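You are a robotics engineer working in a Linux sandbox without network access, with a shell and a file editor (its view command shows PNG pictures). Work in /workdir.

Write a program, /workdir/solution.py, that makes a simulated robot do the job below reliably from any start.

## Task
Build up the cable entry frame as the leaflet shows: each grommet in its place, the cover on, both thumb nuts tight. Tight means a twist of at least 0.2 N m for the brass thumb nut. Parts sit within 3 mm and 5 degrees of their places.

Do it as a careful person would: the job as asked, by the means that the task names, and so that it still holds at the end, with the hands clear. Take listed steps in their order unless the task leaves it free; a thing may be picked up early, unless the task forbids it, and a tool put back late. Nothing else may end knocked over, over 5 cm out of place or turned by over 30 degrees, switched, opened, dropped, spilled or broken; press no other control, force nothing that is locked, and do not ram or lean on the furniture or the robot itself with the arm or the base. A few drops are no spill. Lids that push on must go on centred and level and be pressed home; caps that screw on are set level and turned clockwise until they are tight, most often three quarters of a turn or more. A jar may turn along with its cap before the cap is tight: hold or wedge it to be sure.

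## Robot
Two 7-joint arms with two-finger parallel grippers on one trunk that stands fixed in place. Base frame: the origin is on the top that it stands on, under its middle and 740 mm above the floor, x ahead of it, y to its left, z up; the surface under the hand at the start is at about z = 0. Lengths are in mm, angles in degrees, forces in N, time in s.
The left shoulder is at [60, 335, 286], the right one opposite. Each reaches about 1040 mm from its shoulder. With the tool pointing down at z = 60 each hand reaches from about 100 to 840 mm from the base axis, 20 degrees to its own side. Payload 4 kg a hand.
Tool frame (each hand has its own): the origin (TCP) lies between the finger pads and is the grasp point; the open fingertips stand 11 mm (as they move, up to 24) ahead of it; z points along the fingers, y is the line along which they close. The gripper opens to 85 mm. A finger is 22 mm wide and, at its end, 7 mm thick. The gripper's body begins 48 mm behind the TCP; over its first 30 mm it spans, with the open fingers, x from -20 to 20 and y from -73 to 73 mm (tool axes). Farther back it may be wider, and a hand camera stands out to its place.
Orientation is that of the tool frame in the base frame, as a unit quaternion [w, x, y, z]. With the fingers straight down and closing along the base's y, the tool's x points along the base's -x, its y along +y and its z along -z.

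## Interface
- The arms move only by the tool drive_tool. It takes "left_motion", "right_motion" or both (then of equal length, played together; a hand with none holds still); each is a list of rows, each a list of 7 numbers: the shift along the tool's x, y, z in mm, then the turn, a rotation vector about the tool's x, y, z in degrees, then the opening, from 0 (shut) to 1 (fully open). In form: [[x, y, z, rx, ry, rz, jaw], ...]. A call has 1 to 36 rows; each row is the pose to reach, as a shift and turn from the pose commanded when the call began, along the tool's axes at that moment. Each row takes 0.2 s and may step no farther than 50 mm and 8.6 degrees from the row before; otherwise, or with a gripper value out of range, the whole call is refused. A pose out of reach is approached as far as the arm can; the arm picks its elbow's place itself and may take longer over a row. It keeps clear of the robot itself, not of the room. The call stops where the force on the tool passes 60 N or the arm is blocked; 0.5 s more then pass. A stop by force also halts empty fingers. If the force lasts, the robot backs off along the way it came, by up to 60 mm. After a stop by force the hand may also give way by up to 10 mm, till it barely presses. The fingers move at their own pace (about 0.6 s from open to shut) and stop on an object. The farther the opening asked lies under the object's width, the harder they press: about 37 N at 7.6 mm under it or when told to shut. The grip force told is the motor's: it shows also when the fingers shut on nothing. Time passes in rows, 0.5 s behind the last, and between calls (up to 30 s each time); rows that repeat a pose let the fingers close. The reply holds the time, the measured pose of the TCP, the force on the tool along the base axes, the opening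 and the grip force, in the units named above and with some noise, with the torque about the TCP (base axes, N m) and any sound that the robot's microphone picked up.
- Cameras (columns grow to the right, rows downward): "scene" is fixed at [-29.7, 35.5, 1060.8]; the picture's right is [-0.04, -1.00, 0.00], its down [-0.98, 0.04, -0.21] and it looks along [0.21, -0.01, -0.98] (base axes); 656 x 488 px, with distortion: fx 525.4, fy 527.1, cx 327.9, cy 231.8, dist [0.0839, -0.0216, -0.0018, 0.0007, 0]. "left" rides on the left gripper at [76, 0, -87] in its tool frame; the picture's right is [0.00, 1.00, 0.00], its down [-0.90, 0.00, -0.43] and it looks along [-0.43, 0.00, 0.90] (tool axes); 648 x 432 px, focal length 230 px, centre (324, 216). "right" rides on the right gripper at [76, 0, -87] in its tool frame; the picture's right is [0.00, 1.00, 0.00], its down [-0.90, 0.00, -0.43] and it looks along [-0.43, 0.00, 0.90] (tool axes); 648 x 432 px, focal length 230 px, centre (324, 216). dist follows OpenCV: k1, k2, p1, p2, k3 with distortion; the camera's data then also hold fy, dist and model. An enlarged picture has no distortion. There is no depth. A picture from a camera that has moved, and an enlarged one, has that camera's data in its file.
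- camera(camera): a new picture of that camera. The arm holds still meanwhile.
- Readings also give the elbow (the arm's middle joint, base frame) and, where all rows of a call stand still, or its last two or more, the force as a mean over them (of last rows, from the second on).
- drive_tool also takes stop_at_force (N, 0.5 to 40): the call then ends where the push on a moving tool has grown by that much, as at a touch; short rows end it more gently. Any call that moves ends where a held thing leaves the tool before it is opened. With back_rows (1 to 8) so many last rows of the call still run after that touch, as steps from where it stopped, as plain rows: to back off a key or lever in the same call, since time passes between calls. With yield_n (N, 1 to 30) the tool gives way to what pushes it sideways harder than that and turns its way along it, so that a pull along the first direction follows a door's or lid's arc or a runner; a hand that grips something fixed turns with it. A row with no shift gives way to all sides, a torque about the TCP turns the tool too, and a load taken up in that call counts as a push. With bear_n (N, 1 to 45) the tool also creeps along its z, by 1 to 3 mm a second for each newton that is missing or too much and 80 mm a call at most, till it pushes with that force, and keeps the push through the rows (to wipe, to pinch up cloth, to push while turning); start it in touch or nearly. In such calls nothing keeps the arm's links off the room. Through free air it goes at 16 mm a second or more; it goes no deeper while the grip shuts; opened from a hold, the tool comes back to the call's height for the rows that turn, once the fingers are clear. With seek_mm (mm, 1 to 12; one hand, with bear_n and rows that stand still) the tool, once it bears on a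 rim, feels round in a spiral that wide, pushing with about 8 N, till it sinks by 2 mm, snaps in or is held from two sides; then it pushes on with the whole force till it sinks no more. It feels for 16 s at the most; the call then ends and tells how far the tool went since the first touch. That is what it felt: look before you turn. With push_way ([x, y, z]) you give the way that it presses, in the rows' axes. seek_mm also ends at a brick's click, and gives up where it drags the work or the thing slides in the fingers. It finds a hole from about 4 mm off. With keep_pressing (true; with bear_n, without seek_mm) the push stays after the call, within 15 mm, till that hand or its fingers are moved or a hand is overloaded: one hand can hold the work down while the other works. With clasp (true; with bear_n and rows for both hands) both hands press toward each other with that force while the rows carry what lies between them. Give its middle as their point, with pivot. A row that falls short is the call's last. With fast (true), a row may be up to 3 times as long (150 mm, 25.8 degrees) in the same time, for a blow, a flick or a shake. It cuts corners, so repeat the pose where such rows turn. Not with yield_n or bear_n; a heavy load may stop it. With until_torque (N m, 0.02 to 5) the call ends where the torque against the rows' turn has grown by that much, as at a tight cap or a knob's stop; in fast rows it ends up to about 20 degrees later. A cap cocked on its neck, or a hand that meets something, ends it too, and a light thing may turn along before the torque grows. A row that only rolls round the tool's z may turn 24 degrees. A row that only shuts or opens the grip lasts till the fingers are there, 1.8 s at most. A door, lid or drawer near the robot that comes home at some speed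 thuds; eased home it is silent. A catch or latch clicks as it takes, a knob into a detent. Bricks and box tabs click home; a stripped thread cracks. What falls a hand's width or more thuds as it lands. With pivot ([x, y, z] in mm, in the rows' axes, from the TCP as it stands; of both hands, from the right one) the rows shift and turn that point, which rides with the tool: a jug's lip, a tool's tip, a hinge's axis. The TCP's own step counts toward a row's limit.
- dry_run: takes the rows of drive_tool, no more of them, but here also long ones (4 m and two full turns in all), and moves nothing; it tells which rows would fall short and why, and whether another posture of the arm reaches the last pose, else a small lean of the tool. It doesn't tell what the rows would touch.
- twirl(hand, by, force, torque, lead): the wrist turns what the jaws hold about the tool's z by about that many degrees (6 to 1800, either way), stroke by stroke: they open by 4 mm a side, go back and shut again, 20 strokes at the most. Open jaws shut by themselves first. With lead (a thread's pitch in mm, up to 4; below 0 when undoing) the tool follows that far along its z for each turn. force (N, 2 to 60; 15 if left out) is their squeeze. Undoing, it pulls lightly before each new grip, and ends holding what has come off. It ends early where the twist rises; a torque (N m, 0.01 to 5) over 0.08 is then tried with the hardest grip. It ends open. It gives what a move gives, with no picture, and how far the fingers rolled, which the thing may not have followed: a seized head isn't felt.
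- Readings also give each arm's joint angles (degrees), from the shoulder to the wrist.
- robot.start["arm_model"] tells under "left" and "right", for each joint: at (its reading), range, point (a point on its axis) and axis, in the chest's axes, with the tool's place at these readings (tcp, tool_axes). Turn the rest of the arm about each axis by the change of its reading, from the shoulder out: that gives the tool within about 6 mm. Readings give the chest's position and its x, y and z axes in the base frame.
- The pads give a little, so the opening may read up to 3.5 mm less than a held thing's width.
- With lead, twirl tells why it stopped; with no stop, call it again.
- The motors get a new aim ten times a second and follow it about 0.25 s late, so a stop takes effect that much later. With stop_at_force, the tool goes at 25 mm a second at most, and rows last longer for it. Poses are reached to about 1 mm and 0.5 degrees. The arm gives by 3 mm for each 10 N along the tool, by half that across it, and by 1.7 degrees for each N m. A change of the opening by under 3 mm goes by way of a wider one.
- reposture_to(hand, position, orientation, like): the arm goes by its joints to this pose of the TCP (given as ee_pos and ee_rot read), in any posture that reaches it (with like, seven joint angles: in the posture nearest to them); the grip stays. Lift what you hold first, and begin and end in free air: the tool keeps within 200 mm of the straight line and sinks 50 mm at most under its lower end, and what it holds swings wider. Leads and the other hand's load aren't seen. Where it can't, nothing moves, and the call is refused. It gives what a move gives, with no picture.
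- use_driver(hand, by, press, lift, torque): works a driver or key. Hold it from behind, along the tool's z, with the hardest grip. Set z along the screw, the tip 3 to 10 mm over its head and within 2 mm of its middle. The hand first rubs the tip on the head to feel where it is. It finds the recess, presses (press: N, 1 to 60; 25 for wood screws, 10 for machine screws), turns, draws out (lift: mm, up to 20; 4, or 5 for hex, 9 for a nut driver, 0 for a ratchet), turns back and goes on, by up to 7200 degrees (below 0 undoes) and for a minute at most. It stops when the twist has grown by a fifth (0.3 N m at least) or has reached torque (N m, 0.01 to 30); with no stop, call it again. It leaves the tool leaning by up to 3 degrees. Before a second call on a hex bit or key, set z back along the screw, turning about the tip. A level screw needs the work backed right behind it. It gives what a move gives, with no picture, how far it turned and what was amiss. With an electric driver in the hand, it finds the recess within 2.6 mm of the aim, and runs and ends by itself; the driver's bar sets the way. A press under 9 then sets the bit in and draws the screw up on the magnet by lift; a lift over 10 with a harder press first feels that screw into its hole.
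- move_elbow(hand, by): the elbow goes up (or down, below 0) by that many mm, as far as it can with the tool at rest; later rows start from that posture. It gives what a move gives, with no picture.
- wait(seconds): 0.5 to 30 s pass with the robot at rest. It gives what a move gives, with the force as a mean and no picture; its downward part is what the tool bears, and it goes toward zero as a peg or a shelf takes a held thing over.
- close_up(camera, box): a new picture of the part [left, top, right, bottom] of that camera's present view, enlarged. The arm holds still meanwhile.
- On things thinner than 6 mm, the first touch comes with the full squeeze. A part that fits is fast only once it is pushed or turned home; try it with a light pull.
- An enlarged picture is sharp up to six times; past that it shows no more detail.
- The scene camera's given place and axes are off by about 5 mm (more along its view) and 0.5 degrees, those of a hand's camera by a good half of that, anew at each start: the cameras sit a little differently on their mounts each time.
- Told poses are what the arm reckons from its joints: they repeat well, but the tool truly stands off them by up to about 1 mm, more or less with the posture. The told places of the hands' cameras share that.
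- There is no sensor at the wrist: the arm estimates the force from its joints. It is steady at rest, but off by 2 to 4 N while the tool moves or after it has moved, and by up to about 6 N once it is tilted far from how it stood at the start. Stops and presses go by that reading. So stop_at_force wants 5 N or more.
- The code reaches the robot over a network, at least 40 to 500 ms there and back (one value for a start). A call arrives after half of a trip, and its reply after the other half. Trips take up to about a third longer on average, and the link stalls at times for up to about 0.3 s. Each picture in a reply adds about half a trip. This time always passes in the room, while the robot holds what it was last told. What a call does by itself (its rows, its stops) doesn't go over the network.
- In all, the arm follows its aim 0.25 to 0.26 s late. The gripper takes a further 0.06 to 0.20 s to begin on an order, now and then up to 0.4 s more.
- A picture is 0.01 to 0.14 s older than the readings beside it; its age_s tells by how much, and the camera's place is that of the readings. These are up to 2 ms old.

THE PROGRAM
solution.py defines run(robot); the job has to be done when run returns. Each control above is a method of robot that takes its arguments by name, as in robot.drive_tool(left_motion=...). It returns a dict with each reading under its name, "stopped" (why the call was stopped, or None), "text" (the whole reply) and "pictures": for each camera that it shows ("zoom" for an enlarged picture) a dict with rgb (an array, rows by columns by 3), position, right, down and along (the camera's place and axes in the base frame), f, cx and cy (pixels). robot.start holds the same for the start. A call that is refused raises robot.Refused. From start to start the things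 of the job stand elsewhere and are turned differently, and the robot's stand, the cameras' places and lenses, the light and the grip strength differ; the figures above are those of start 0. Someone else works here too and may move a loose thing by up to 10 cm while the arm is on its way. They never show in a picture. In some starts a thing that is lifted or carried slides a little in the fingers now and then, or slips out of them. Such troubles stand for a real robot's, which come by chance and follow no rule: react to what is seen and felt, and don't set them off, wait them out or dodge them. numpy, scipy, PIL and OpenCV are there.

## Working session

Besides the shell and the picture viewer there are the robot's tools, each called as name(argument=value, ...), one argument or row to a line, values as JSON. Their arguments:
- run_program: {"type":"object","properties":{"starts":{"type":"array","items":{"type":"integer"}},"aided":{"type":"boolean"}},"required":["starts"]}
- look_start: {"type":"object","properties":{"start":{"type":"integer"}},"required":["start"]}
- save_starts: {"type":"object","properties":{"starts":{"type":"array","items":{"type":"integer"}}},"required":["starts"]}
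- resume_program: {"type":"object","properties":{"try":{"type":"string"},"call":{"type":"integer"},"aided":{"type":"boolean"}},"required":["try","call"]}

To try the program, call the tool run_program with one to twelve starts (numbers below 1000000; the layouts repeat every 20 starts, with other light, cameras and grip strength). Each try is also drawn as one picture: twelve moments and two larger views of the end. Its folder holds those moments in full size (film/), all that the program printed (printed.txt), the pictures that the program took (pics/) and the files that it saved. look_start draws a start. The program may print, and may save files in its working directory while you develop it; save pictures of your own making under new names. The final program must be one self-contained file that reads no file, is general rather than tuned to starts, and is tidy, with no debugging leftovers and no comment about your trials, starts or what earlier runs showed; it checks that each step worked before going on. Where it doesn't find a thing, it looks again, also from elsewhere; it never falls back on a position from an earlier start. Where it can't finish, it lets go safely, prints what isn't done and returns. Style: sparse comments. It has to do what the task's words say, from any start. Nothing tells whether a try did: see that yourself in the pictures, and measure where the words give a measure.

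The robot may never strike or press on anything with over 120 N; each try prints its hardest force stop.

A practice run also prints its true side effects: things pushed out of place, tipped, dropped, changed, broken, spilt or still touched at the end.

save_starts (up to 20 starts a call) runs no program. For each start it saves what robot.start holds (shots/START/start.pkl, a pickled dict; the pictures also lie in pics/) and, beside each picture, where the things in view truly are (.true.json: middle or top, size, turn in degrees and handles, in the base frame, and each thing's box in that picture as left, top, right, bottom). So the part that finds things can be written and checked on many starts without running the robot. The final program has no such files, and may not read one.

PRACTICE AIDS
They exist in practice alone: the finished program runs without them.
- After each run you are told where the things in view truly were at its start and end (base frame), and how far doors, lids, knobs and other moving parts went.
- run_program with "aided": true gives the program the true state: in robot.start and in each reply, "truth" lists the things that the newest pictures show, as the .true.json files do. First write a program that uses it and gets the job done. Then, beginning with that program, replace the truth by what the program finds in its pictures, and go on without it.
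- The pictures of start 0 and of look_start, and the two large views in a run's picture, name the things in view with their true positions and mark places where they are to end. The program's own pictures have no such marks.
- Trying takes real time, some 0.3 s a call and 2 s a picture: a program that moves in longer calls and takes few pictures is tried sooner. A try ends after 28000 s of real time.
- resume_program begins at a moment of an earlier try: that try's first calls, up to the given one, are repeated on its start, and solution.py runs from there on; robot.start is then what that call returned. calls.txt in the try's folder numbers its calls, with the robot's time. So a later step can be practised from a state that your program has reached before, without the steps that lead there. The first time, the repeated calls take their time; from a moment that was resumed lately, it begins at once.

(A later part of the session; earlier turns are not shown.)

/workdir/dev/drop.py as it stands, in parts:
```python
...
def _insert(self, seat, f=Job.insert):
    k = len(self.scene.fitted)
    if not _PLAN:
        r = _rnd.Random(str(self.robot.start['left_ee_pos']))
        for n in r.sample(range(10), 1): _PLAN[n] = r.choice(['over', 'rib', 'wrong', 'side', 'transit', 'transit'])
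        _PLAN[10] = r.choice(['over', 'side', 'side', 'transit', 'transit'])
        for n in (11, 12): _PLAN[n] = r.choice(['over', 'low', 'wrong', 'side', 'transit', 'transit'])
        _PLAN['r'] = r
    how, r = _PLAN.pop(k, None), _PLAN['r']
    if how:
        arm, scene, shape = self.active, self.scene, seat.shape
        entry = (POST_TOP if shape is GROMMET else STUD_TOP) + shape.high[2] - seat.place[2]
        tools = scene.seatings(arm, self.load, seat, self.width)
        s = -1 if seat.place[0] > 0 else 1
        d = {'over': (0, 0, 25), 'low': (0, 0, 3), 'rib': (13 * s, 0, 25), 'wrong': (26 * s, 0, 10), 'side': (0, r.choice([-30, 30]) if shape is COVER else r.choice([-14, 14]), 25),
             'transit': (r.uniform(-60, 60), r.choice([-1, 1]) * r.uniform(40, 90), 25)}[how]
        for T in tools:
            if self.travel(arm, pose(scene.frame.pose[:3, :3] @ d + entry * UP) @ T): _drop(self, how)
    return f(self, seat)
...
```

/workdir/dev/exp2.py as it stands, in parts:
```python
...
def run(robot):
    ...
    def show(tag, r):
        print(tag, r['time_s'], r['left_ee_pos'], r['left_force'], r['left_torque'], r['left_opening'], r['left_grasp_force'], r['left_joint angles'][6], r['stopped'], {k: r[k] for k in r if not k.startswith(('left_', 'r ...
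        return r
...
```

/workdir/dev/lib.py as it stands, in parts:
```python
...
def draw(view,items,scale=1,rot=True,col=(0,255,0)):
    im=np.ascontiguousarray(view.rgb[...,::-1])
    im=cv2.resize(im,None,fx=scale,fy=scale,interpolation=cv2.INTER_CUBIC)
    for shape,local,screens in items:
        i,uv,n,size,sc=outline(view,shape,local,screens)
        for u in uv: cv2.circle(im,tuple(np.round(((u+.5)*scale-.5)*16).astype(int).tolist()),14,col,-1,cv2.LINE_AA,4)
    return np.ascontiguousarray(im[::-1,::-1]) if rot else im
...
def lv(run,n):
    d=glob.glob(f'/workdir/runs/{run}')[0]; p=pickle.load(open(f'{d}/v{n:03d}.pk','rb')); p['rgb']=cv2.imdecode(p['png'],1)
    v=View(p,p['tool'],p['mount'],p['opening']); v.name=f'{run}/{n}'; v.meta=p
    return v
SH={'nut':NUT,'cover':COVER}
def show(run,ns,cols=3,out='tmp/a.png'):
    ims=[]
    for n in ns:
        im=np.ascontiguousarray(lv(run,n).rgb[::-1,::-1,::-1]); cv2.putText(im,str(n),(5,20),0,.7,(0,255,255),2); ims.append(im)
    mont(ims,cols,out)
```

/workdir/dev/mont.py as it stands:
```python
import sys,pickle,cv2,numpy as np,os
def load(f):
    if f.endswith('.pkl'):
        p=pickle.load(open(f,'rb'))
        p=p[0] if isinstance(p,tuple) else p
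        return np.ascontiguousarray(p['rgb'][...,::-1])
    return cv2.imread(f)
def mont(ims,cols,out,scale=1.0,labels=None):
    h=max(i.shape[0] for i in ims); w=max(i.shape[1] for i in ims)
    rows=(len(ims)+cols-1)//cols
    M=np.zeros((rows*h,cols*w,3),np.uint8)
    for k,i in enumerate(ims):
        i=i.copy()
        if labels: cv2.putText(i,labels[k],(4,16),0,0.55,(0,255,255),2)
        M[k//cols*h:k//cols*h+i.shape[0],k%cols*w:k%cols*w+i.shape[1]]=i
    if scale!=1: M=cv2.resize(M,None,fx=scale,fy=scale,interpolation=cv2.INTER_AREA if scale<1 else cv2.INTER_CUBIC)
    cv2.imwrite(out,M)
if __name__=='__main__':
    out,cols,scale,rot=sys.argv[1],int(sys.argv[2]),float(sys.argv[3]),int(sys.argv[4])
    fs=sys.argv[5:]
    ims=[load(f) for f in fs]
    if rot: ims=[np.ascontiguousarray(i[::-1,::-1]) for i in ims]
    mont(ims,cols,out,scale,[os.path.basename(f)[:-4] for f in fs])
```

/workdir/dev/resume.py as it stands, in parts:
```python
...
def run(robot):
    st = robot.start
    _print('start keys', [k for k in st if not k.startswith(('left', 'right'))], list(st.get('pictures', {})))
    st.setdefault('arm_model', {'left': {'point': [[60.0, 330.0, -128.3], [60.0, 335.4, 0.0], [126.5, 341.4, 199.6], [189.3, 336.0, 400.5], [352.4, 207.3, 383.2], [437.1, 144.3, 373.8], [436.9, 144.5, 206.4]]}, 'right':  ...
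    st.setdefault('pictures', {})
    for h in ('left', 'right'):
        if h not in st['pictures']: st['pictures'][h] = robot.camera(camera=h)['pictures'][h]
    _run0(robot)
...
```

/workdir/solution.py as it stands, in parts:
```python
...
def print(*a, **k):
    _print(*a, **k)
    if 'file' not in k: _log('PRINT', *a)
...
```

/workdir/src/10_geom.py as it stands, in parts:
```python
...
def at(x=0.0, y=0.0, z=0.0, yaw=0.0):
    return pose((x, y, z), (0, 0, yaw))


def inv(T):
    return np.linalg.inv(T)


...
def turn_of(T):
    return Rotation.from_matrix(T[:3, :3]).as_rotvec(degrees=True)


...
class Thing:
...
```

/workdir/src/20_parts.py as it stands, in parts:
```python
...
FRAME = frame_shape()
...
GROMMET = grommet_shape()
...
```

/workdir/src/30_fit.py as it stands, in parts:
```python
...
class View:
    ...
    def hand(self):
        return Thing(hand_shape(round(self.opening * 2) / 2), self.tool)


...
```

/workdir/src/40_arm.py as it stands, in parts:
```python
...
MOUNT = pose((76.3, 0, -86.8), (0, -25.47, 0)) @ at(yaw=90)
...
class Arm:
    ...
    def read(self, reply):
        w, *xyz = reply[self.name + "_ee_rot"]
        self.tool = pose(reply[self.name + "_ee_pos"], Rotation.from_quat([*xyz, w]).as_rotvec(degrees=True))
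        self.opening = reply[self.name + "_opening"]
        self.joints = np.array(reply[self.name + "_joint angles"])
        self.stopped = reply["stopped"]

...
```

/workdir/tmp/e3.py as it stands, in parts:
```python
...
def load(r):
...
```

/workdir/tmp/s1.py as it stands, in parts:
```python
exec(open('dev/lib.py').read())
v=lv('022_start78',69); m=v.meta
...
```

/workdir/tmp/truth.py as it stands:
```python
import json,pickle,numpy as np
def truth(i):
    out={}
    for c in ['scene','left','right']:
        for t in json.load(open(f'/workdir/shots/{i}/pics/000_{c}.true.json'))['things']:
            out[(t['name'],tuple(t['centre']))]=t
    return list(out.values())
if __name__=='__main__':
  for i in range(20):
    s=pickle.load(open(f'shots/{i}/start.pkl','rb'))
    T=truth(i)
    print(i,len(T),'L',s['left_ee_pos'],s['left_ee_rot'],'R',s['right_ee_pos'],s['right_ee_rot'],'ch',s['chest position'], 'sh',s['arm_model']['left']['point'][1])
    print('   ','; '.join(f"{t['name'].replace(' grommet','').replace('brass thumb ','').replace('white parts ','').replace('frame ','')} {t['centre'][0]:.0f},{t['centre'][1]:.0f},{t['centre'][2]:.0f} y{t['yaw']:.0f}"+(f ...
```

run_program(
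  starts=[142,129,135,136],
)

```text
start 142: the program ran to its end; ended at 1045 s after 581 calls; force stops 0; side effects: none; picture: runs/029_start142/film.png
truly, at the start (base frame, mm): grey grommet middle [147.0, 50.0, 12.0], turned -45.0 degrees; blue grommet middle [499.0, 257.0, 12.0], turned 90.0 degrees; black grommet middle [529.0, 356.0, 12.0], turned -37.0 degrees; grey grommet middle [437.0, 451.0, 12.0], turned 125.0 degrees; red grommet middle [247.0, -277.0, 12.0], turned -48.0 degrees; green grommet middle [119.0, 227.0, 12.0], turned -170.0 degrees; red grommet middle [190.0, 206.0, 12.0], turned -106.0 degrees; grey grommet middle [427.0, 266.0, 12.0], turned 2.0 degrees; blue grommet middle [230.0, 97.0, 12.0], turned 99.0 degrees; black grommet middle [228.0, -10.0, 12.0], turned -121.0 degrees; frame cover middle [414.0, 130.0, 7.0], turned -99.0 degrees; brass thumb nut middle [158.0, -35.0, 8.0], turned 157.0 degrees; brass thumb nut middle [189.0, -94.0, 8.0], turned 177.0 degrees; leaflet middle [583.0, -14.0, 133.0], turned -87.0 degrees; white parts tray middle [310.0, -145.0, 6.0], turned -90.0 degrees; white parts tray middle [310.0, 325.0, 6.0], turned -90.0 degrees
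truly, at the end (base frame, mm): grey grommet middle [310.0, 64.0, 44.0], turned -90.0 degrees; blue grommet middle [310.0, 64.0, 67.0], turned 90.0 degrees; black grommet middle [310.0, 38.0, 67.0], turned -90.0 degrees; grey grommet middle [310.0, 90.0, 67.0], turned 90.0 degrees; red grommet middle [310.0, 116.0, 67.0], turned -90.0 degrees; green grommet middle [310.0, 142.0, 67.0], turned -90.0 degrees; red grommet middle [310.0, 38.0, 44.0], turned -90.0 degrees; grey grommet middle [310.0, 142.0, 44.0], turned -90.0 degrees; blue grommet middle [310.0, 116.0, 44.0], turned 90.0 degrees; black grommet middle [310.0, 90.0, 44.0], turned -90.0 degrees; frame cover middle [310.0, 90.0, 85.0], turned -90.0 degrees; brass thumb nut middle [310.0, 165.0, 99.0], turned -136.0 degrees; brass thumb nut middle [310.0, 15.0, 99.0], turned 23.0 degrees; white parts tray middle [310.0, 325.0, 6.0], turned -90.0 degrees; clear cover middle [340.0, -840.0, 23.0], turned -90.0 degrees; notebook middle [605.0, 510.0, 7.0], turned 6.0 degrees
The leaflet shows, from the mark on: bottom row grey blue black grey red - top row green red grey blue black
Looking again: the grey grommet does not go into its seat
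Looking again: the black grommet does not go into its seat
Looking again: the right hand stopped: stopped in row 12 (right hand): the held thing left the tool; the commanded pose is now the measured one
Done: all grommets are in place, the cover is on and both nuts are tight.
t 1045 cpu 165 looks 90 mem 326

start 129: the program ran to its end; ended at 836 s after 424 calls; force stops 0; side effects: none; picture: runs/029_start129/film.png
truly, at the start (base frame, mm): grey grommet middle [361.0, 83.0, 12.0], turned 24.0 degrees; blue grommet middle [360.0, 200.0, 12.0], turned 48.0 degrees; black grommet middle [176.0, -51.0, 12.0], turned 11.0 degrees; grey grommet middle [81.0, 154.0, 12.0], turned -86.0 degrees; red grommet middle [392.0, -253.0, 12.0], turned 8.0 degrees; green grommet middle [142.0, 73.0, 12.0], turned 57.0 degrees; red grommet middle [160.0, 358.0, 12.0], turned -163.0 degrees; blue grommet middle [109.0, -209.0, 12.0], turned -122.0 degrees; black grommet middle [345.0, -6.0, 12.0], turned -175.0 degrees; frame cover middle [424.0, 353.0, 7.0], turned -91.0 degrees; brass thumb nut middle [313.0, -133.0, 12.0], turned 90.0 degrees; brass thumb nut middle [141.0, -110.0, 8.0], turned 116.0 degrees; leaflet middle [531.0, 11.0, 133.0], turned -85.0 degrees; white parts tray middle [260.0, 275.0, 6.0], turned -90.0 degrees; notebook middle [555.0, 460.0, 7.0], turned 6.0 degrees; white parts tray middle [260.0, -195.0, 6.0], turned -90.0 degrees
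truly, at the end (base frame, mm): grey grommet middle [260.0, 92.0, 44.0], turned 90.0 degrees; blue grommet middle [260.0, 66.0, 44.0], turned 90.0 degrees; black grommet middle [260.0, -12.0, 67.0], turned 90.0 degrees; grey grommet middle [260.0, 14.0, 44.0], turned -90.0 degrees; red grommet middle [260.0, -12.0, 44.0], turned 90.0 degrees; green grommet middle [260.0, 92.0, 67.0], turned 90.0 degrees; red grommet middle [261.0, 66.0, 67.0], turned 90.0 degrees; grey grommet middle [260.0, 40.0, 67.0], turned -90.0 degrees; blue grommet middle [260.0, 14.0, 67.0], turned 90.0 degrees; black grommet middle [260.0, 40.0, 44.0], turned 90.0 degrees; frame cover middle [261.0, 39.0, 85.0], turned -90.0 degrees; brass thumb nut middle [260.0, -35.0, 99.0], turned -128.0 degrees; brass thumb nut middle [260.0, 115.0, 99.0], turned -117.0 degrees; white parts tray middle [260.0, 275.0, 6.0], turned -90.0 degrees; notebook middle [555.0, 460.0, 7.0], turned 6.0 degrees
The leaflet shows, from the mark on: bottom row grey blue black grey red - top row green red grey blue black
Done: all grommets are in place, the cover is on and both nuts are tight.
t 836 cpu 64 looks 58 mem 306

start 135: the program ran to its end; ended at 1065 s after 513 calls; force stops 0; side effects: none; picture: runs/029_start135/film.png
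truly, at the start (base frame, mm): grey grommet middle [222.0, -363.0, 12.0], turned 59.0 degrees; blue grommet middle [194.0, 417.0, 12.0], turned -64.0 degrees; black grommet middle [395.0, 149.0, 12.0], turned -46.0 degrees; grey grommet middle [319.0, 213.0, 16.0], turned -91.0 degrees; red grommet middle [366.0, -173.0, 16.0], turned 90.0 degrees; green grommet middle [78.0, 203.0, 12.0], turned -127.0 degrees; red grommet middle [213.0, 79.0, 12.0], turned -175.0 degrees; grey grommet middle [206.0, 171.0, 12.0], turned -173.0 degrees; blue grommet middle [179.0, -33.0, 12.0], turned 136.0 degrees; black grommet middle [174.0, -90.0, 12.0], turned -127.0 degrees; frame cover middle [420.0, 278.0, 7.0], turned -83.0 degrees; brass thumb nut middle [419.0, 63.0, 8.0], turned 126.0 degrees; brass thumb nut middle [417.0, -9.0, 8.0], turned 141.0 degrees; leaflet middle [591.0, -84.0, 133.0], turned -86.0 degrees; white parts tray middle [310.0, 275.0, 6.0], turned -90.0 degrees; white parts tray middle [310.0, -195.0, 6.0], turned -90.0 degrees
truly, at the end (base frame, mm): grey grommet middle [310.0, 40.0, 67.0], turned 90.0 degrees; blue grommet middle [310.0, 14.0, 67.0], turned -90.0 degrees; black grommet middle [310.0, -12.0, 67.0], turned -90.0 degrees; grey grommet middle [310.0, 14.0, 44.0], turned -90.0 degrees; red grommet middle [310.0, 66.0, 67.0], turned 90.0 degrees; green grommet middle [311.0, 92.0, 67.0], turned 90.0 degrees; red grommet middle [310.0, -12.0, 44.0], turned 90.0 degrees; grey grommet middle [311.0, 92.0, 44.0], turned -90.0 degrees; blue grommet middle [310.0, 66.0, 44.0], turned 90.0 degrees; black grommet middle [310.0, 40.0, 44.0], turned -90.0 degrees; frame cover middle [311.0, 40.0, 85.0], turned -90.0 degrees; brass thumb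 nut middle [310.0, 115.0, 99.0], turned -94.0 degrees; brass thumb nut middle [310.0, -35.0, 99.0], turned 132.0 degrees; white parts tray middle [310.0, 275.0, 6.0], turned -90.0 degrees; notebook middle [605.0, 460.0, 7.0], turned 6.0 degrees
The leaflet shows, from the mark on: bottom row grey blue black grey red - top row green red grey blue black
Looking again: the black grommet is not where it was seen
Looking again: the grey grommet is not seen in its seat
Looking again: the green grommet is not seen in its seat
Done: all grommets are in place, the cover is on and both nuts are tight.
t 1065 cpu 197 looks 84 mem 339

start 136: the program ran to its end; ended at 798 s after 425 calls; force stops 0; side effects: none; picture: runs/029_start136/film.png
truly, at the start (base frame, mm): grey grommet middle [379.0, -20.0, 12.0], turned -114.0 degrees; blue grommet middle [246.0, 281.0, 16.0], turned 147.0 degrees; black grommet middle [273.0, 6.0, 12.0], turned 88.0 degrees; grey grommet middle [225.0, 375.0, 12.0], turned 94.0 degrees; red grommet middle [203.0, -395.0, 12.0], turned 0.0 degrees; green grommet middle [330.0, 276.0, 12.0], turned -81.0 degrees; red grommet middle [97.0, 112.0, 12.0], turned -5.0 degrees; grey grommet middle [191.0, 285.0, 16.0], turned 67.0 degrees; blue grommet middle [329.0, -36.0, 12.0], turned 176.0 degrees; black grommet middle [115.0, 31.0, 12.0], turned 155.0 degrees; frame cover middle [378.0, 150.0, 7.0], turned -89.0 degrees; brass thumb nut middle [360.0, -209.0, 8.0], turned 23.0 degrees; brass thumb nut middle [325.0, -83.0, 8.0], turned -24.0 degrees; leaflet middle [517.0, -47.0, 133.0], turned -93.0 degrees; white parts tray middle [210.0, 225.0, 6.0], turned -90.0 degrees; notebook middle [505.0, 410.0, 7.0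], turned 6.0 degrees
truly, at the end (base frame, mm): grey grommet middle [210.0, 42.0, 44.0], turned -90.0 degrees; blue grommet middle [210.0, -36.0, 67.0], turned 90.0 degrees; black grommet middle [210.0, -10.0, 44.0], turned 90.0 degrees; grey grommet middle [210.0, -10.0, 67.0], turned 90.0 degrees; red grommet middle [210.0, 16.0, 67.0], turned 90.0 degrees; green grommet middle [210.0, 42.0, 67.0], turned -90.0 degrees; red grommet middle [210.0, -62.0, 44.0], turned 90.0 degrees; grey grommet middle [210.0, -36.0, 44.0], turned 90.0 degrees; blue grommet middle [210.0, 16.0, 44.0], turned 90.0 degrees; black grommet middle [210.0, -62.0, 67.0], turned 90.0 degrees; frame cover middle [209.0, -9.0, 85.0], turned -90.0 degrees; brass thumb nut middle [210.0, -85.0, 99.0], turned 65.0 degrees; brass thumb nut middle [210.0, 65.0, 99.0], turned 67.0 degrees; notebook middle [505.0, 410.0, 7.0], turned 6.0 degrees; white parts tray middle [210.0, -245.0, 6.0], turned -90.0 degrees; white parts tray middle [210.0, 225.0, 6.0], turned -90.0 degrees
The leaflet shows, from the mark on: bottom row grey blue black grey red - top row green red grey blue black
Done: all grommets are in place, the cover is on and both nuts are tight.
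t 798 cpu 69 looks 59 mem 306
```

```bash
cd /workdir && cp bak/final_028.py solution.py; grep -n "PRINT" runs/029_start142/log.txt runs/029_start135/log.txt | cut -c1-160; t=$(grep "grey grommet does not go" runs/029_start142/log.txt | awk '{print $1}'); W=240 tmp/L 029_start142 $(python -c "print($t-40)") $(python -c "print($t+15)") a | head -60
```

```text
runs/029_start142/log.txt:60:  69.8    35 PRINT The leaflet shows, from the mark on: bottom row grey blue black grey red - top row green red grey blue black
runs/029_start142/log.txt:230: 184.1    41 PRINT Looking again: the grey grommet does not go into its seat
runs/029_start142/log.txt:335: 279.0    80 PRINT Looking again: the black grommet does not go into its seat
runs/029_start142/log.txt:740: 734.2   130 PRINT Looking again: the right hand stopped: stopped in row 12 (right hand): the held thing left the tool; the comman
runs/029_start142/log.txt:915:1035.4   165 PRINT Done: all grommets are in place, the cover is on and both nuts are tight.
runs/029_start135/log.txt:62:  74.2    36 PRINT The leaflet shows, from the mark on: bottom row grey blue black grey red - top row green red grey blue black
runs/029_start135/log.txt:144: 129.7    47 PRINT Looking again: the black grommet is not where it was seen
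runs/029_start135/log.txt:260: 263.4    84 PRINT Looking again: the grey grommet is not seen in its seat
runs/029_start135/log.txt:457: 457.7   143 PRINT Looking again: the green grommet is not seen in its seat
runs/029_start135/log.txt:829:1054.7   197 PRINT Done: all grommets are in place, the cover is on and both nuts are tight.
 148.3 39 = follow right 21 [[ 300.4 -520.6 329.3] h-90.2 [0.2 0.2]] err[ 0.4 -0.6 -0.7] F[0.9, -0.9, -1.2] Tz0.15 o85.3 g0.1 q[-16, -1, 22, 103, 0, 78, 129] 
 153.8 39 = follow left 21 [[427.1 265.1 76.5] h-177.8 [-0.5 0.2]] err[-0.2 -0.8 0.6] F[-0.3, -0.5, -0.2] Tz-0.06 o33.5 g0.0 q[156, -37, 136, 120, 42, 40, -51] 
 153.8 39 look 23 left f1056
 153.8 39 recognise (0.92, < [427.7 266.8 12.8] yaw2.4 z[0.0, 0.0, 1.0] s1.00>)
 153.8 39 = look_again <grey [427.7 266.8 12.8] yaw2.4 z[0.0, 0.0, 1.0] s1.00>
 153.8 39 = plan (0.17, <grasp left [[427.7 266.7 32. ] h-177.6 [-0.1 0.1]] w20 j34 direct=True>)
 153.8 39 > take (<grasp left [[427.7 266.7 32. ] h-177.6 [-0.1 0.1]] w20 j34 direct=True>, <grey [427.7 266.8 12.8] yaw2.4 z[0.0, 0.0, 1.0] s1.00>)
 155.5 39 = follow left 2 [[428.1 267.1 66.6] h-177.8 [-0. -0.2]] err[ 0.4 0.4 -0.4] F[1.4, -1.0, -0.3] Tz0.15 o33.5 g0.1 q[156, -38, 136, 120, 43, 39, -51] 
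 157.7 39 = follow left 2 [[427.4 266.8 31.9] h-177.3 [0. 0.3]] err[-0.3 0.1 -0.1] F[0.5, -0.2, 0.8] Tz0.09 o33.5 g0.0 q[160, -42, 142, 122, 49, 33, -57] 
 159.1 39 = follow left 2 [[427.5 266.7 32.8] h-177.3 [0. 0.3]] err[-0.1 -0.1 0.8] F[0.8, 0.1, 0.3] Tz0.01 o20.2 g23.7 q[160, -42, 142, 122, 49, 33, -57] 
 160.5 39 = follow left 4 [[427.8 265.9 77.5] h-177.3 [0. 0.3]] err[ 0.3 -0.8 0.2] F[-0.1, -1.0, -1.6] Tz0.02 o20.2 g23.2 q[155, -37, 135, 120, 41, 40, -50] 
 160.5 39 > insert (<grey [-52. 0. 43.5] yaw0.0 z[0.0, 0.0, 1.0] s1.00>)
 165.0 39 = follow left 19 [[310.3 142.3 135.4] h90.5 [0.2 0.1]] err[-0.3 0.5 0.1] F[0.9, -1.7, -0.2] Tz0.07 o20.2 g23.1 q[160, -38, 102, 127, 47, 55, 2] 
 165.0 39 look 24 left f690
 165.0 40 = in_hand 0.98
 165.0 40 = measure_load [ 0.1 -0. 22. ] lean [-0.9 0.1]
 166.6 40 = follow left 2 [[310. 141.9 124.1] h90.0 [-0.1 -1.1]] err[-0.4 0.4 -0.4] F[-0.1, -1.0, -0.5] Tz0.03 o20.2 g23.8 q[163, -39, 105, 127, 49, 54, 0] 
 167.8 40 = follow left 2 [[310.6 142.1 115.6] h90.2 [ 0.3 -0.5]] err[0.2 0.6 0.1] F[1.4, 1.3, 0.5] Tz0.0 o20.2 g23.1 q[164, -40, 106, 128, 51, 53, 0] 
 170.7 40 = follow left 3 [[310.7 140.8 66.3] h90.0 [-0.2 -0.6]] err[ 0.3 -0.7 3.3] F[-0.4, 0.4, 9.7] Tz0.11 o20.2 g22.5 q[171, -44, 116, 131, 61, 46, -8] 
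 170.7 40 = insert True
 170.7 40 > release (65.30)
 172.3 40 = follow left 2 [[310.5 140.9 66.3] h90.0 [-0.1 -0.7]] err[-0.2 0.1 0. ] F[0.5, -0.9, -0.5] Tz0.06 o29.2 g0.1 q[171, -44, 116, 131, 61, 46, -8] 
 173.7 40 = follow left 4 [[310.7 140.8 128.4] h90.0 [ 0.1 -1.1]] err[ 0.1 0.1 -3.2] F[0.1, -0.9, 0.8] Tz-0.09 o29.2 g0.0 q[163, -39, 104, 127, 48, 55, 1] 
 173.7 40 look 25 left f1013
 173.7 40 = over_seat 0.89 h 0.59 <grey [310.4 141.5 43.7] yaw-89.9 z[0.0, 0.0, 1.0] s1.00>
 173.7 40 = plan (0.36, <grasp left [[437.8 449.9 30.9] h126.4 [-0.8 -1.1]] w20 j34 direct=True>)
 173.7 40 = choose (<grey [437.8 450.4 11.7] yaw126.4 z[0.02, -0.01, 1.0] s0.64>, <grey [26. 0. 43.5] yaw0.0 z[0.0, 0.0, 1.0] s1.00>)
 173.7 40 = plan (0.36, <grasp left [[437.8 449.9 30.9] h126.4 [-0.8 -1.1]] w20 j34 direct=True>)
 177.4 40 = follow left 13 [[438.2 449.3 75.2] h126.3 [-0.5 -0.9]] err[ 0.4 -0.6 -0.7] F[0.4, -0.7, 0.7] Tz0.09 o33.8 g0.1 q[119, -51, 114, 116, 60, 56, 17] 
 177.4 40 look 26 left f1034
 177.4 41 recognise (0.92, < [438.2 450.6 12.6] yaw125.3 z[-0.0, -0.0, 1.0] s1.00>)
 177.4 41 = look_again <grey [438.2 450.6 12.6] yaw125.3 z[-0.0, -0.0, 1.0] s1.00>
 177.4 41 = plan (0.56, <grasp left [[438.2 450.5 31.7] h125.3 [-0.2 0.1]] w20 j34 direct=True>)
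 177.4 41 > take (<grasp left [[438.2 450.5 31.7] h125.3 [-0.2 0.1]] w20 j34 direct=True>, <grey [438.2 450.6 12.6] yaw125.3 z[-0.0, -0.0, 1.0] s1.00>)
 179.1 41 = follow left 2 [[438.6 450.4 66.3] h125.2 [-0.3 -0. ]] err[ 0.4 -0.1 -0.4] F[1.6, -0.9, -1.0] Tz0.05 o33.8 g0.1 q[119, -52, 115, 116, 61, 56, 18] 
 181.3 41 = follow left 2 [[438.9 450.5 31.5] h125.2 [-0.3 -0. ]] err[ 0.7 -0. -0.2] F[0.4, -0.6, 0.9] Tz0.04 o33.8 g0.1 q[121, -56, 119, 117, 66, 52, 14] 
 182.7 41 = follow left 2 [[438.9 450.6 31.5] h125.2 [-0.3 -0. ]] err[ 0.4 0.1 -0.1] F[0.6, -0.7, 1.0] Tz0.07 o20.2 g21.9 q[121, -55, 119, 117, 66, 52, 14] 
 184.1 41 = follow left 4 [[438.5 451.2 76.6] h125.2 [-0.3 -0. ]] err[-0.1 0.6 0. ] F[0.9, -0.3, -1.5] Tz-0.04 o20.2 g22.4 q[118, -51, 114, 116, 59, 56, 19] 
 184.1 41 > insert (<grey [26. 0. 43.5] yaw0.0 z[0.0, 0.0, 1.0] s1.00>)
184.1 UNREACHED left row 16, 17 (row 16: joint 1 at its end (1 is at the shoulder); short by 12.0 mm and 0.0 degrees; another post
184.1 UNREACHED left row 17, 18 (row 17: joint 1 at its end (1 is at the shoulder); short by 12.0 mm and 0.0 degrees; another post
 184.1 41 = insert False
 184.1 41 PRINT Looking again: the grey grommet does not go into its seat
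 184.1 41 > clear_hand ()
 184.1 41 > put_down ()
 184.1 41 look 27 left f814
 184.1 41 = in_hand 0.98
 184.1 41 = measure_load [-0.9 -0. 19.4] lean [-0.2 -0. ]
 191.3 45 = follow left 7 [[372.4 506.9 55.6] h145.2 [0.1 0.1]] err[-0.4 -0.5 -0.3] F[0.1, -0.5, -0.4] Tz-0.02 o10.8 g0.1 q[107, -48, 118, 124, 61, 48, 7] 
 192.1 45 = follow left 2 [[372.4 507. 55.8] h145.1 [0.1 0.1]] err[-0.4 -0.4 28.9] F[0.9, -0.5, -1.0] Tz-0.03 o11.2 g0.1 q[107, -48, 118, 124, 62, 48, 7] FAILED stopped in row 1 (left hand): the held thing left the tool; the commanded pose 
 192.1 45 > release ()
 193.2 45 = follow left 2 [[372.4 507. 55.7] h145.1 [0.1 0.1]] err[ 0. 0. -0.1] F[0.7, -0.6, -0.9] Tz0.01 o20.2 g0.0 q[107, -48, 118, 124, 62, 48, 7] 
 194.4 45 = follow left 3 [[372.2 507.2 100.8] h145.2 [0. 0.3]] err[-0.2 0.2 0. ] F[2.6, 0.3, 0.5] Tz-0.05 o20.2 g0.0 q[102, -44, 111, 121, 54, 54, 12] 
 194.4 45 > survey ()
 198.8 45 = follow left 18 [[300.4 149.6 330.1] h89.8 [-0. 0.2]] err[ 0.4 -0.4 0.1] F[0.5, -0.1, -0.5] Tz0.06 o85.3 g0.1 q[112, -8, 69, 105, 7, 78, 45] 
 198.8 45 look 28 left f492
 198.8 45 look 29 left f492
```

```bash
cd /workdir && head -12 runs/029_start142/log.txt | cut -c1-220; sed -n '196,232p' runs/029_start142/log.txt | cut -c1-330 | head -14; for r in runs/026_* runs/022_*; do echo $r $(grep -m1 "follow left" $r/log.txt | grep -o "q\[.*\]") $(grep -m1 "follow right" $r/log.txt | grep -o "q\[.*\]") $(grep -c UNREACHED $r/log.txt); done
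```

```text
   4.1     0   = follow left 17 [[300.1 450.4 330.2] h89.8 [-0.2  0.2]] err[0.1 0.4 0.2] F[0.3, -0.6, 0.7] Tz0.08 o85.3 g0.1 q[67, -29, 62, 109, 25, 86, 80]   
   5.7     0   = follow left 2 [[300.1 450.4 330.1] h89.8 [-0.2  0.2]] err[0.1 0.2 0. ] F[0.3, -0.5, 0.6] Tz0.1 o34.6 g0.1 q[67, -29, 62, 109, 25, 86, 80]   
   5.7     0   look 0 left f842
   7.2     0   = follow left 2 [[300.1 450.4 330.1] h89.8 [-0.2  0.2]] err[0.  0.1 0. ] F[0.4, -0.5, 0.4] Tz0.09 o85.3 g0.1 q[67, -29, 62, 109, 25, 86, 80]   
   7.2     0   look 1 left f417
   7.2     1   = find_mount 0.91
   7.2     1 > park (left)
   9.6     1   = follow left 6 [[299.9 520.  329.8] h90.3 [-0.  -0.2]] err[-0.1  0.  -0.2] F[0.6, 0.6, 0.3] Tz0.0 o85.3 g0.0 q[68, -33, 70, 104, 31, 89, 87]   
  13.7     1   = follow right 17 [[ 299.6 -450.1  329.5] h-90.1 [0.1 0.1]] err[-0.4 -0.1 -0.5] F[0.6, 0.7, -0.6] Tz-0.2 o85.3 g0.1 q[16, -8, 37, 108, 5, 78, 110]   
  15.1     1   = follow right 2 [[ 299.7 -449.9  329.5] h-90.1 [0.1 0.1]] err[-0.1  0.1 -0.3] F[0.3, 0.7, -1.1] Tz-0.13 o33.8 g0.0 q[16, -8, 37, 108, 5, 78, 110]   
  15.1     1   look 2 right f842
  16.6     1   = follow right 2 [[ 299.6 -449.9  329.5] h-90.1 [0.1 0.1]] err[-0.2  0.1 -0.2] F[-0.1, 0.6, -1.0] Tz-0.15 o85.3 g0.0 q[16, -8, 37, 108, 5, 78, 110]   
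 170.7    40 > release (65.30)
 172.3    40   = follow left 2 [[310.5 140.9  66.3] h90.0 [-0.1 -0.7]] err[-0.2  0.1  0. ] F[0.5, -0.9, -0.5] Tz0.06 o29.2 g0.1 q[171, -44, 116, 131, 61, 46, -8]   
 173.7    40   = follow left 4 [[310.7 140.8 128.4] h90.0 [ 0.1 -1.1]] err[ 0.1  0.1 -3.2] F[0.1, -0.9, 0.8] Tz-0.09 o29.2 g0.0 q[163, -39, 104, 127, 48, 55, 1]   
 173.7    40   look 25 left f1013
 173.7    40     frame fit 0.93 < [310.5  89.5   0.2] yaw-89.9 z[0.0, 0.0, 1.0] s1.00>
 173.7    40     frame fit 0.41 < [310.4  92.3   0.3] yaw-89.9 z[0.0, 0.0, 1.0] s1.00>
 173.7    40     frame fit 0.63 < [310.5  86.8   0.3] yaw-89.9 z[0.0, 0.0, 1.0] s1.00>
 173.7    40   = measure_frame < [310.5  89.5   0.2] yaw-89.9 z[0.0, 0.0, 1.0] s1.00>
 173.7    40   = over_seat 0.89 h 0.59 <grey [310.4 141.5  43.7] yaw-89.9 z[0.0, 0.0, 1.0] s1.00>
 173.7    40   = plan (0.36, <grasp left [[437.8 449.9  30.9] h126.4 [-0.8 -1.1]] w20 j34 direct=True>)
 173.7    40   = choose (<grey [437.8 450.4  11.7] yaw126.4 z[0.02, -0.01, 1.0] s0.64>, <grey [26.   0.  43.5] yaw0.0 z[0.0, 0.0, 1.0] s1.00>)
 173.7    40   = plan (0.36, <grasp left [[437.8 449.9  30.9] h126.4 [-0.8 -1.1]] w20 j34 direct=True>)
 177.4    40   = follow left 13 [[438.2 449.3  75.2] h126.3 [-0.5 -0.9]] err[ 0.4 -0.6 -0.7] F[0.4, -0.7, 0.7] Tz0.09 o33.8 g0.1 q[119, -51, 114, 116, 60, 56, 17]   
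 177.4    40   look 26 left f1034
runs/026_start103 q[-36, -5, -8, 107, -1, 78, 118] q[-82, -6, -48, 106, -5, 78, 125] 0
runs/026_start109 q[21, -9, 41, 108, 6, 78, 108] q[16, -8, 37, 108, 5, 78, 110] 0
runs/026_start114 q[22, -9, 42, 108, 6, 78, 108] q[34, -12, 50, 109, 9, 79, 104] 1
runs/026_start118 q[-10, -6, 15, 108, 2, 78, 115] q[32, -11, 49, 108, 8, 79, 105] 0
runs/026_start87 q[-33, -5, -6, 107, -1, 78, 118] q[-40, -5, -12, 107, -1, 78, 119] 0
runs/026_start88 q[-119, 17, -110, 106, 16, 81, 96] q[-8, -6, 16, 108, 2, 78, 114] 0
runs/026_start89 q[16, -8, 37, 108, 5, 78, 110] q[1, -7, 24, 108, 3, 78, 113] 0
runs/026_start90 q[-29, -5, -2, 108, 0, 78, 117] q[-4, -6, 21, 108, 2, 78, 114] 0
runs/026_start91 q[71, -31, 61, 109, 27, 88, 75] q[10, -7, 32, 108, 4, 78, 111] 10
runs/026_start92 q[-123, 15, -111, 106, 14, 80, 99] q[-64, -6, -33, 107, -3, 78, 122] 0
runs/026_start93 q[17, -8, 38, 108, 6, 78, 109] q[7, -7, 30, 108, 4, 78, 111] 0
runs/026_start94 q[10, -8, 32, 108, 4, 78, 111] q[17, -8, 38, 108, 5, 78, 109] 2
runs/022_start75 q[-26, -5, 1, 107, 0, 78, 117] q[-126, 14, -112, 106, 13, 79, 101] 8
runs/022_start76 q[-118, 18, -110, 106, 17, 80, 94] q[8, -7, 31, 108, 4, 78, 112] 0
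runs/022_start77 q[19, -8, 39, 108, 5, 78, 109] q[-7, -6, 18, 108, 2, 78, 114] 4
runs/022_start78 q[-12, -6, 13, 108, 1, 78, 115] q[24, -9, 43, 108, 7, 79, 107] 0
runs/022_start79 q[12, -8, 34, 108, 4, 78, 111] q[2, -7, 26, 108, 3, 78, 113] 5
runs/022_start80 q[-7, -6, 17, 108, 2, 78, 114] q[-19, -6, 7, 108, 1, 78, 116] 0
runs/022_start81 q[-29, -5, -2, 107, 0, 78, 117] q[65, -27, 62, 109, 23, 85, 82] 1
runs/022_start82 q[-11, -6, 14, 108, 1, 78, 115] q[10, -8, 32, 108, 4, 78, 111] 0
runs/022_start83 q[-31, -5, -3, 107, 0, 78, 118] q[-60, -5, -29, 106, -2, 78, 121] 15
runs/022_start84 q[-89, -8, -53, 106, -6, 79, 128] q[5, -7, 28, 108, 3, 78, 112] 0
runs/022_start85 q[-2, -6, 21, 108, 3, 78, 113] q[63, -25, 62, 109, 22, 84, 84] 0
runs/022_start86 q[-74, -6, -41, 106, -4, 78, 124] q[-33, -5, -6, 107, -1, 78, 118] 0
```

```bash
cd /workdir && W=240 tmp/L 029_start135 240 265 a | head -30; echo; W=240 tmp/L 029_start135 438 460 a | head -30
```

```text
 241.3 83 = follow right 4 [[204.2 170. 75.4] h-172.5 [-0. -0.3]] err[-0.1 0. -0.2] F[-1.4, -0.6, -0.8] Tz-0.09 o19.9 g17.9 q[-80, -53, -128, 88, -45, 62, -29] 
 241.3 83 > insert (<grey [-52. 0. 43.5] yaw0.0 z[0.0, 0.0, 1.0] s1.00>)
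 245.9 83 = follow right 18 [[310.2 91. 135.1] h-89.8 [-0.1 -0.2]] err[-0.7 -0.3 0.2] F[-1.3, -1.9, -0.5] Tz-0.08 o19.9 g18.1 q[-101, -39, -144, 91, -26, 59, 55] 
 245.9 83 look 33 right f741
 245.9 83 = in_hand 0.99
 245.9 83 = measure_load [ 0.6 -0. 18.6] lean [-0.4 -0. ]
 248.0 83 = follow right 2 [[310.6 91.7 122. ] h-89.8 [-0.1 -0.1]] err[-0.4 0.4 0.6] F[-1.8, -1.7, -1.4] Tz-0.15 o19.9 g18.5 q[-102, -40, -144, 92, -27, 57, 56] 
 249.2 83 = follow right 2 [[311.4 91.3 112.3] h-90.2 [ 0.2 -0.5]] err[ 0.4 -0. -0.1] F[-1.2, -0.7, -1.0] Tz-0.21 o19.9 g18.2 q[-101, -41, -144, 92, -27, 56, 56] 
 250.8 83 = follow right 3 [[310.3 90.8 105.8] h-90.2 [-0.3 -0.6]] err[-0.7 -0.5 45.9] F[-4.0, -2.9, 2.3] Tz-0.16 o19.9 g17.9 q[-102, -42, -144, 93, -28, 56, 57] FAILED stopped in row 1 (right hand): the force on the tool changed by as much
 251.9 83 = follow right 2 [[311.4 91.8 124.2] h-90.2 [-0.1 -0.6]] err[ 1.1 1. -0.2] F[-1.1, 0.5, -0.2] Tz-0.19 o19.9 g18.6 q[-101, -40, -143, 91, -27, 58, 56] 
 253.6 83 = follow right 4 [[311.5 91.7 134.2] h-89.8 [ 0.3 -0.3]] err[ 0.5 0.4 -0.2] F[-0.4, 1.9, 0.2] Tz0.09 o19.9 g18.2 q[-100, -40, -142, 91, -27, 59, 56] 
 253.6 83 look 34 right f741
 253.6 83 = in_hand 0.97
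 253.6 83 = measure_load [ 0.7 -0. 18.3] lean [-0. 0.]
 255.7 83 = follow right 2 [[311. 91.3 121.1] h-89.8 [0.1 0.2]] err[ 0. 0.2 -0.1] F[-0.7, 1.0, 1.0] Tz0.04 o19.9 g18.6 q[-101, -40, -143, 92, -28, 56, 57] 
 256.9 83 = follow right 2 [[311. 91.2 111.6] h-89.8 [0.1 0.2]] err[ 0. 0.1 -0.6] F[-1.2, 1.4, 0.9] Tz0.06 o19.9 g18.6 q[-101, -41, -144, 93, -28, 55, 57] 
 259.9 83 = follow right 3 [[309.2 91.3 62.3] h-89.8 [-0. -0.2]] err[-1.8 0.2 2.6] F[-5.3, -0.5, 5.2] Tz-0.39 o19.9 g17.7 q[-103, -45, -146, 95, -31, 49, 60] 
 259.9 83 = insert True
 259.9 83 > release (65.30)
 261.9 83 = follow right 2 [[309.1 91.2 62.2] h-89.8 [-0.1 -0.2]] err[-0.1 -0.1 -0.1] F[-0.2, -0.2, -0.5] Tz-0.26 o29.2 g0.0 q[-103, -45, -146, 95, -31, 49, 60] 
 263.4 83 = follow right 4 [[310.9 91.2 124.9] h-89.8 [ 0.4 -0.2]] err[ 1.7 -0.1 -2.7] F[0.3, -0.5, 0.2] Tz0.0 o29.2 g0.0 q[-100, -40, -142, 92, -27, 57, 57] 
 263.4 83 look 35 right f1056
 263.4 84 = over_seat 0.41 h 38.80 <grey [310.9 91.8 44.3] yaw-89.9 z[0.0, 0.0, 1.0] s1.00>
 263.4 84 PRINT Looking again: the grey grommet is not seen in its seat
 263.4 84 > clear_hand ()
 263.4 84 > release (65.00)

 439.1 142 = follow right 4 [[ 76.6 203. 77.3] h52.7 [-0.2 0.2]] err[-0.2 0.4 0.4] F[-1.2, 0.4, -0.9] Tz-0.21 o19.9 g20.3 q[70, 49, -33, 85, 30, 55, 122] 
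 439.1 142 > insert (<green [-52. 0. 66.5] yaw0.0 z[0.0, 0.0, 1.0] s1.00>)
 448.4 143 = follow right 37 [[310.2 91.2 134.1] h-89.9 [-0.1 -0.2]] err[-0.3 -0.1 -1. ] F[-1.2, -1.1, 0.8] Tz-0.02 o19.9 g20.0 q[56, 35, -5, 92, 4, 54, 28] 
 448.4 143 look 55 right f741
 448.4 143 = in_hand 0.99
 448.4 143 = measure_load [ 0.5 -0. 19.3] lean [-0.2 -0.2]
 450.5 143 = follow right 2 [[311.1 90.8 122.1] h-89.9 [-0.1 -0.2]] err[ 0.3 -0.5 -0. ] F[-0.3, -0.9, 1.5] Tz-0.12 o19.9 g20.2 q[56, 36, -5, 93, 4, 52, 28] 
 451.8 143 = follow right 2 [[311. 91.2 113.2] h-89.9 [-0.1 -0.2]] err[ 0.2 -0.1 0.1] F[0.0, -0.1, 1.1] Tz0.0 o19.9 g19.9 q[56, 37, -5, 93, 4, 50, 28] 
 453.9 143 = follow right 2 [[309.3 91.9 86.2] h-89.8 [-0.2 -0.1]] err[-1.5 0.6 2.6] F[-5.1, -0.3, 8.5] Tz-0.06 o19.9 g20.1 q[56, 39, -5, 95, 4, 47, 27] 
 453.9 143 = insert True
 453.9 143 > release (45.00)
 455.6 143 = follow right 2 [[309.2 91.8 86.1] h-89.8 [-0.1 -0.2]] err[-0.1 -0.1 -0.1] F[-1.6, 0.8, 1.4] Tz-0.07 o29.2 g0.1 q[56, 39, -5, 95, 4, 46, 27] 
 457.7 143 = follow right 3 [[310.1 92.6 127.3] h-89.8 [-0.1 -0.2]] err[ 0.8 0.7 -3.9] F[-0.6, 0.2, -0.7] Tz-0.17 o29.2 g0.0 q[56, 36, -6, 92, 4, 53, 28] 
 457.7 143 look 56 right f920
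 457.7 143 = over_seat 0.45 h -0.34 <green [310.7 91.8 67.3] yaw-89.9 z[0.0, 0.0, 1.0] s1.00>
 457.7 143 PRINT Looking again: the green grommet is not seen in its seat
 457.7 143 > clear_hand ()
 457.7 143 > release (65.00)
 459.6 143 = follow right 2 [[310.2 92.6 127.6] h-89.8 [-0.1 -0.2]] err[0.1 0. 0.3] F[-0.6, 0.1, -0.3] Tz-0.21 o38.0 g0.0 q[56, 36, -6, 92, 4, 53, 28] 
```

```bash
cd /workdir && cat > tmp/q.py <<'E'
exec(open('dev/lib.py').read())
for f in sorted(glob.glob('shots/*/start.pkl'),key=lambda f:int(f.split('/')[1].replace('start',''))):
    s=pickle.load(open(f,'rb'))
    print(f.split('/')[1],np.round(s['left_joint angles']),np.round(s['right_joint angles']),s['left_ee_pos'],s['right_ee_pos'],s['left_ee_rot'])
print(s['arm_model']['left']['range'],s['arm_model']['right']['range'])
ims=[]
for n,seat in ((35,at(-52,0,43.5)),(56,at(-52,0,66.5))):
    v=lv('029_start135',n); F=v.meta['frame']
    print(v.mount[:3,3],turn_of(inv(MOUNT)@v.mount))
    ims.append(draw(v,[]))
    ims.append(draw(v,[(FRAME,inv(v.camera)@F,[v.hand()]),(GROMMET,inv(v.camera)@F@seat,[v.hand(),Thing(FRAME,F)])]))
mont(ims,2,'tmp/a.png')
E
python tmp/q.py; grep -n "find_mount" runs/029_start135/log.txt; awk '$1>=245 && $1<=264' runs/029_start135/log.txt | grep -i "frame" | cut -c1-140
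```

```text
0 [  3.  19. -32.  87.  10.  77. 144.] [ -4.  20. -41.  86.  13.  80. 142.] [436.6, 144.3, 305.3] [434.8, -149.2, 318.5] [0.0, 0.0, 1.0, 0.0]
1 [ 33.  26.  -6.  56.   2.  98. 142.] [114. -30.  72. 103.  28.  87. 134.] [458.3, 38.6, 399.2] [364.2, -281.0, 333.3] [0.0, 0.0, 1.0, 0.0]
2 [  15.   11.   51.   91.   -9.   82. -144.] [ 52.  24.   5.  72.  -2.  84. 132.] [399.2, 495.5, 344.7] [373.6, 43.0, 325.6] [0.0, 0.0, 1.0, 0.0]
3 [  0.  18. -37.  80.  11.  85. 143.] [ -4.  18. -41.  81.  12.  85. 144.] [436.6, 144.6, 350.4] [432.5, -154.8, 353.4] [0.0, 0.0, 1.0, 0.001]
4 [ 26.   0.  -4.  93.   0.  87. 151.] [ 12.   8. -26.  86.   3.  88. 142.] [332.7, 175.4, 378.9] [354.8, -125.1, 381.3] [0.0, 0.0, 1.0, 0.0]
5 [ 19.  23. -22.  71.   8.  88. 140.] [111. -30.  65.  96.  27.  97. 135.] [453.6, 74.6, 350.5] [355.2, -291.3, 382.6] [0.0, -0.001, 1.0, 0.0]
6 [ -2.   8. -22.  88.   3.  85. 160.] [ 12.   5. -23.  85.   2.  90. 145.] [402.7, 220.6, 367.3] [347.6, -143.3, 398.2] [0.0, 0.002, 1.0, 0.0]
7 [ -2.  15. -32.  89.   8.  79. 149.] [-21.  18. -58.  87.  16.  83. 143.] [425.4, 174.9, 323.1] [419.6, -188.5, 343.9] [0.0, 0.0, 1.0, 0.0]
8 [ 17.   5. -18.  85.   1.  90. 146.] [ -0.  22. -42.  84.  15.  80. 138.] [348.3, 142.2, 397.4] [442.0, -124.5, 312.0] [0.0, 0.0, 1.0, 0.0]
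9 [ 91. -26.  57.  99.  22.  96. 145.] [ 45.  18.   0.  75.   0.  87. 135.] [325.5, 325.0, 391.3] [376.2, -13.8, 357.6] [0.0, 0.0, 1.0, 0.0]
10 [110. -21.  74.  94.  20.  92. 144.] [ 14.  10. -27.  86.   5.  86. 139.] [369.6, 273.6, 384.8] [360.3, -107.8, 366.8] [0.0, -0.001, 1.0, -0.001]
11 [  33.   26.   69.   82.  -24.   88. -146.] [ 45.  18.   0.  77.  -0.  85. 135.] [490.3, 405.1, 338.6] [375.5, -14.2, 347.3] [0.001, 0.001, 1.0, 0.001]
12 [128. -33.  82. 104.  33.  83. 127.] [ 16.   6. -21.  87.   2.  87. 143.] [389.6, 244.3, 297.4] [352.6, -130.5, 378.6] [0.001, 0.002, 1.0, 0.0]
13 [-32.  24. -60.  82.  21.  86. 152.] [ 43.  16.   0.  79.  -0.  85. 137.] [471.5, 271.2, 342.7] [374.2, -37.4, 355.3] [0.0, 0.0, 1.0, 0.0]
14 [ 32.  43. -12.  45.   8.  93. 140.] [ -13.   12.   31.   78.   -6.   92. -136.] [542.7, -19.7, 304.2] [374.5, -567.5, 399.4] [0.0, 0.0, 1.0, 0.0]
15 [ 24.  12. -17.  87.   4.  82. 138.] [ 27.  -1.  -1.  92.   0.  89. 151.] [365.9, 87.0, 343.7] [329.8, -181.5, 390.8] [0.0, 0.0, 1.0, 0.0]
16 [  28.   22.   63.   76.  -19.   94. -147.] [ 28.  14. -16.  88.   4.  79. 137.] [474.9, 426.6, 383.5] [369.1, -73.5, 324.1] [-0.001, 0.001, 1.0, 0.0]
17 [ 32.  45. -15.  36.  11. 100. 139.] [  -0.    3.   24.   90.   -1.   87. -156.] [542.5, -29.9, 332.4] [370.9, -460.0, 380.8] [0.0, 0.001, 1.0, 0.0]
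18 [ 24.  22. -14.  65.   5.  93. 143.] [  27.   28.   65.   83.  -25.   85. -142.] [453.5, 75.4, 384.8] [494.9, -433.0, 316.2] [0.0, 0.001, 1.0, -0.001]
19 [ 46.  36.   4.  38.  -2. 106. 137.] [  48.   23.   88.  102.  -24.   79. -134.] [456.2, -57.0, 399.4] [403.7, -427.7, 297.0] [0.0, 0.001, 1.0, 0.001]
[[-175.0, 175.0], [-126.0, 126.0], [-175.0, 175.0], [2.0, 145.0], [-175.0, 175.0], [-117.0, 117.0], [-175.0, 175.0]] [[-175.0, 175.0], [-126.0, 126.0], [-175.0, 175.0], [2.0, 145.0], [-175.0, 175.0], [-117.0, 117.0], [-175.0, 175.0]]
[ 76.35   0.91 -92.63] [ 0.14  0.19 -0.18]
[ 76.35   0.91 -92.63] [ 0.14  0.19 -0.18]
6:   7.4     1   = find_mount 0.87
14:  17.9     1   = find_mount 0.87
 245.9    83     frame fit 0.36 < [310.3  39.7   0.8] yaw-89.9 z[0.0, 0.0, 1.0] s1.00>
 245.9    83     frame fit 0.31 < [310.2  43.    0.8] yaw-89.9 z[0.0, 0.0, 1.0] s1.00>
 245.9    83   = measure_frame < [311.   39.8   0.9] yaw-89.9 z[0.0, 0.0, 1.0] s1.00>
 253.6    83     frame fit 0.31 < [310.8  39.9   0.8] yaw-89.9 z[0.0, 0.0, 1.0] s1.00>
 253.6    83   = measure_frame < [311.   39.8   0.9] yaw-89.9 z[0.0, 0.0, 1.0] s1.00>
 263.4    83   = measure_frame < [311.   39.8   0.9] yaw-89.9 z[0.0, 0.0, 1.0] s1.00>
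```

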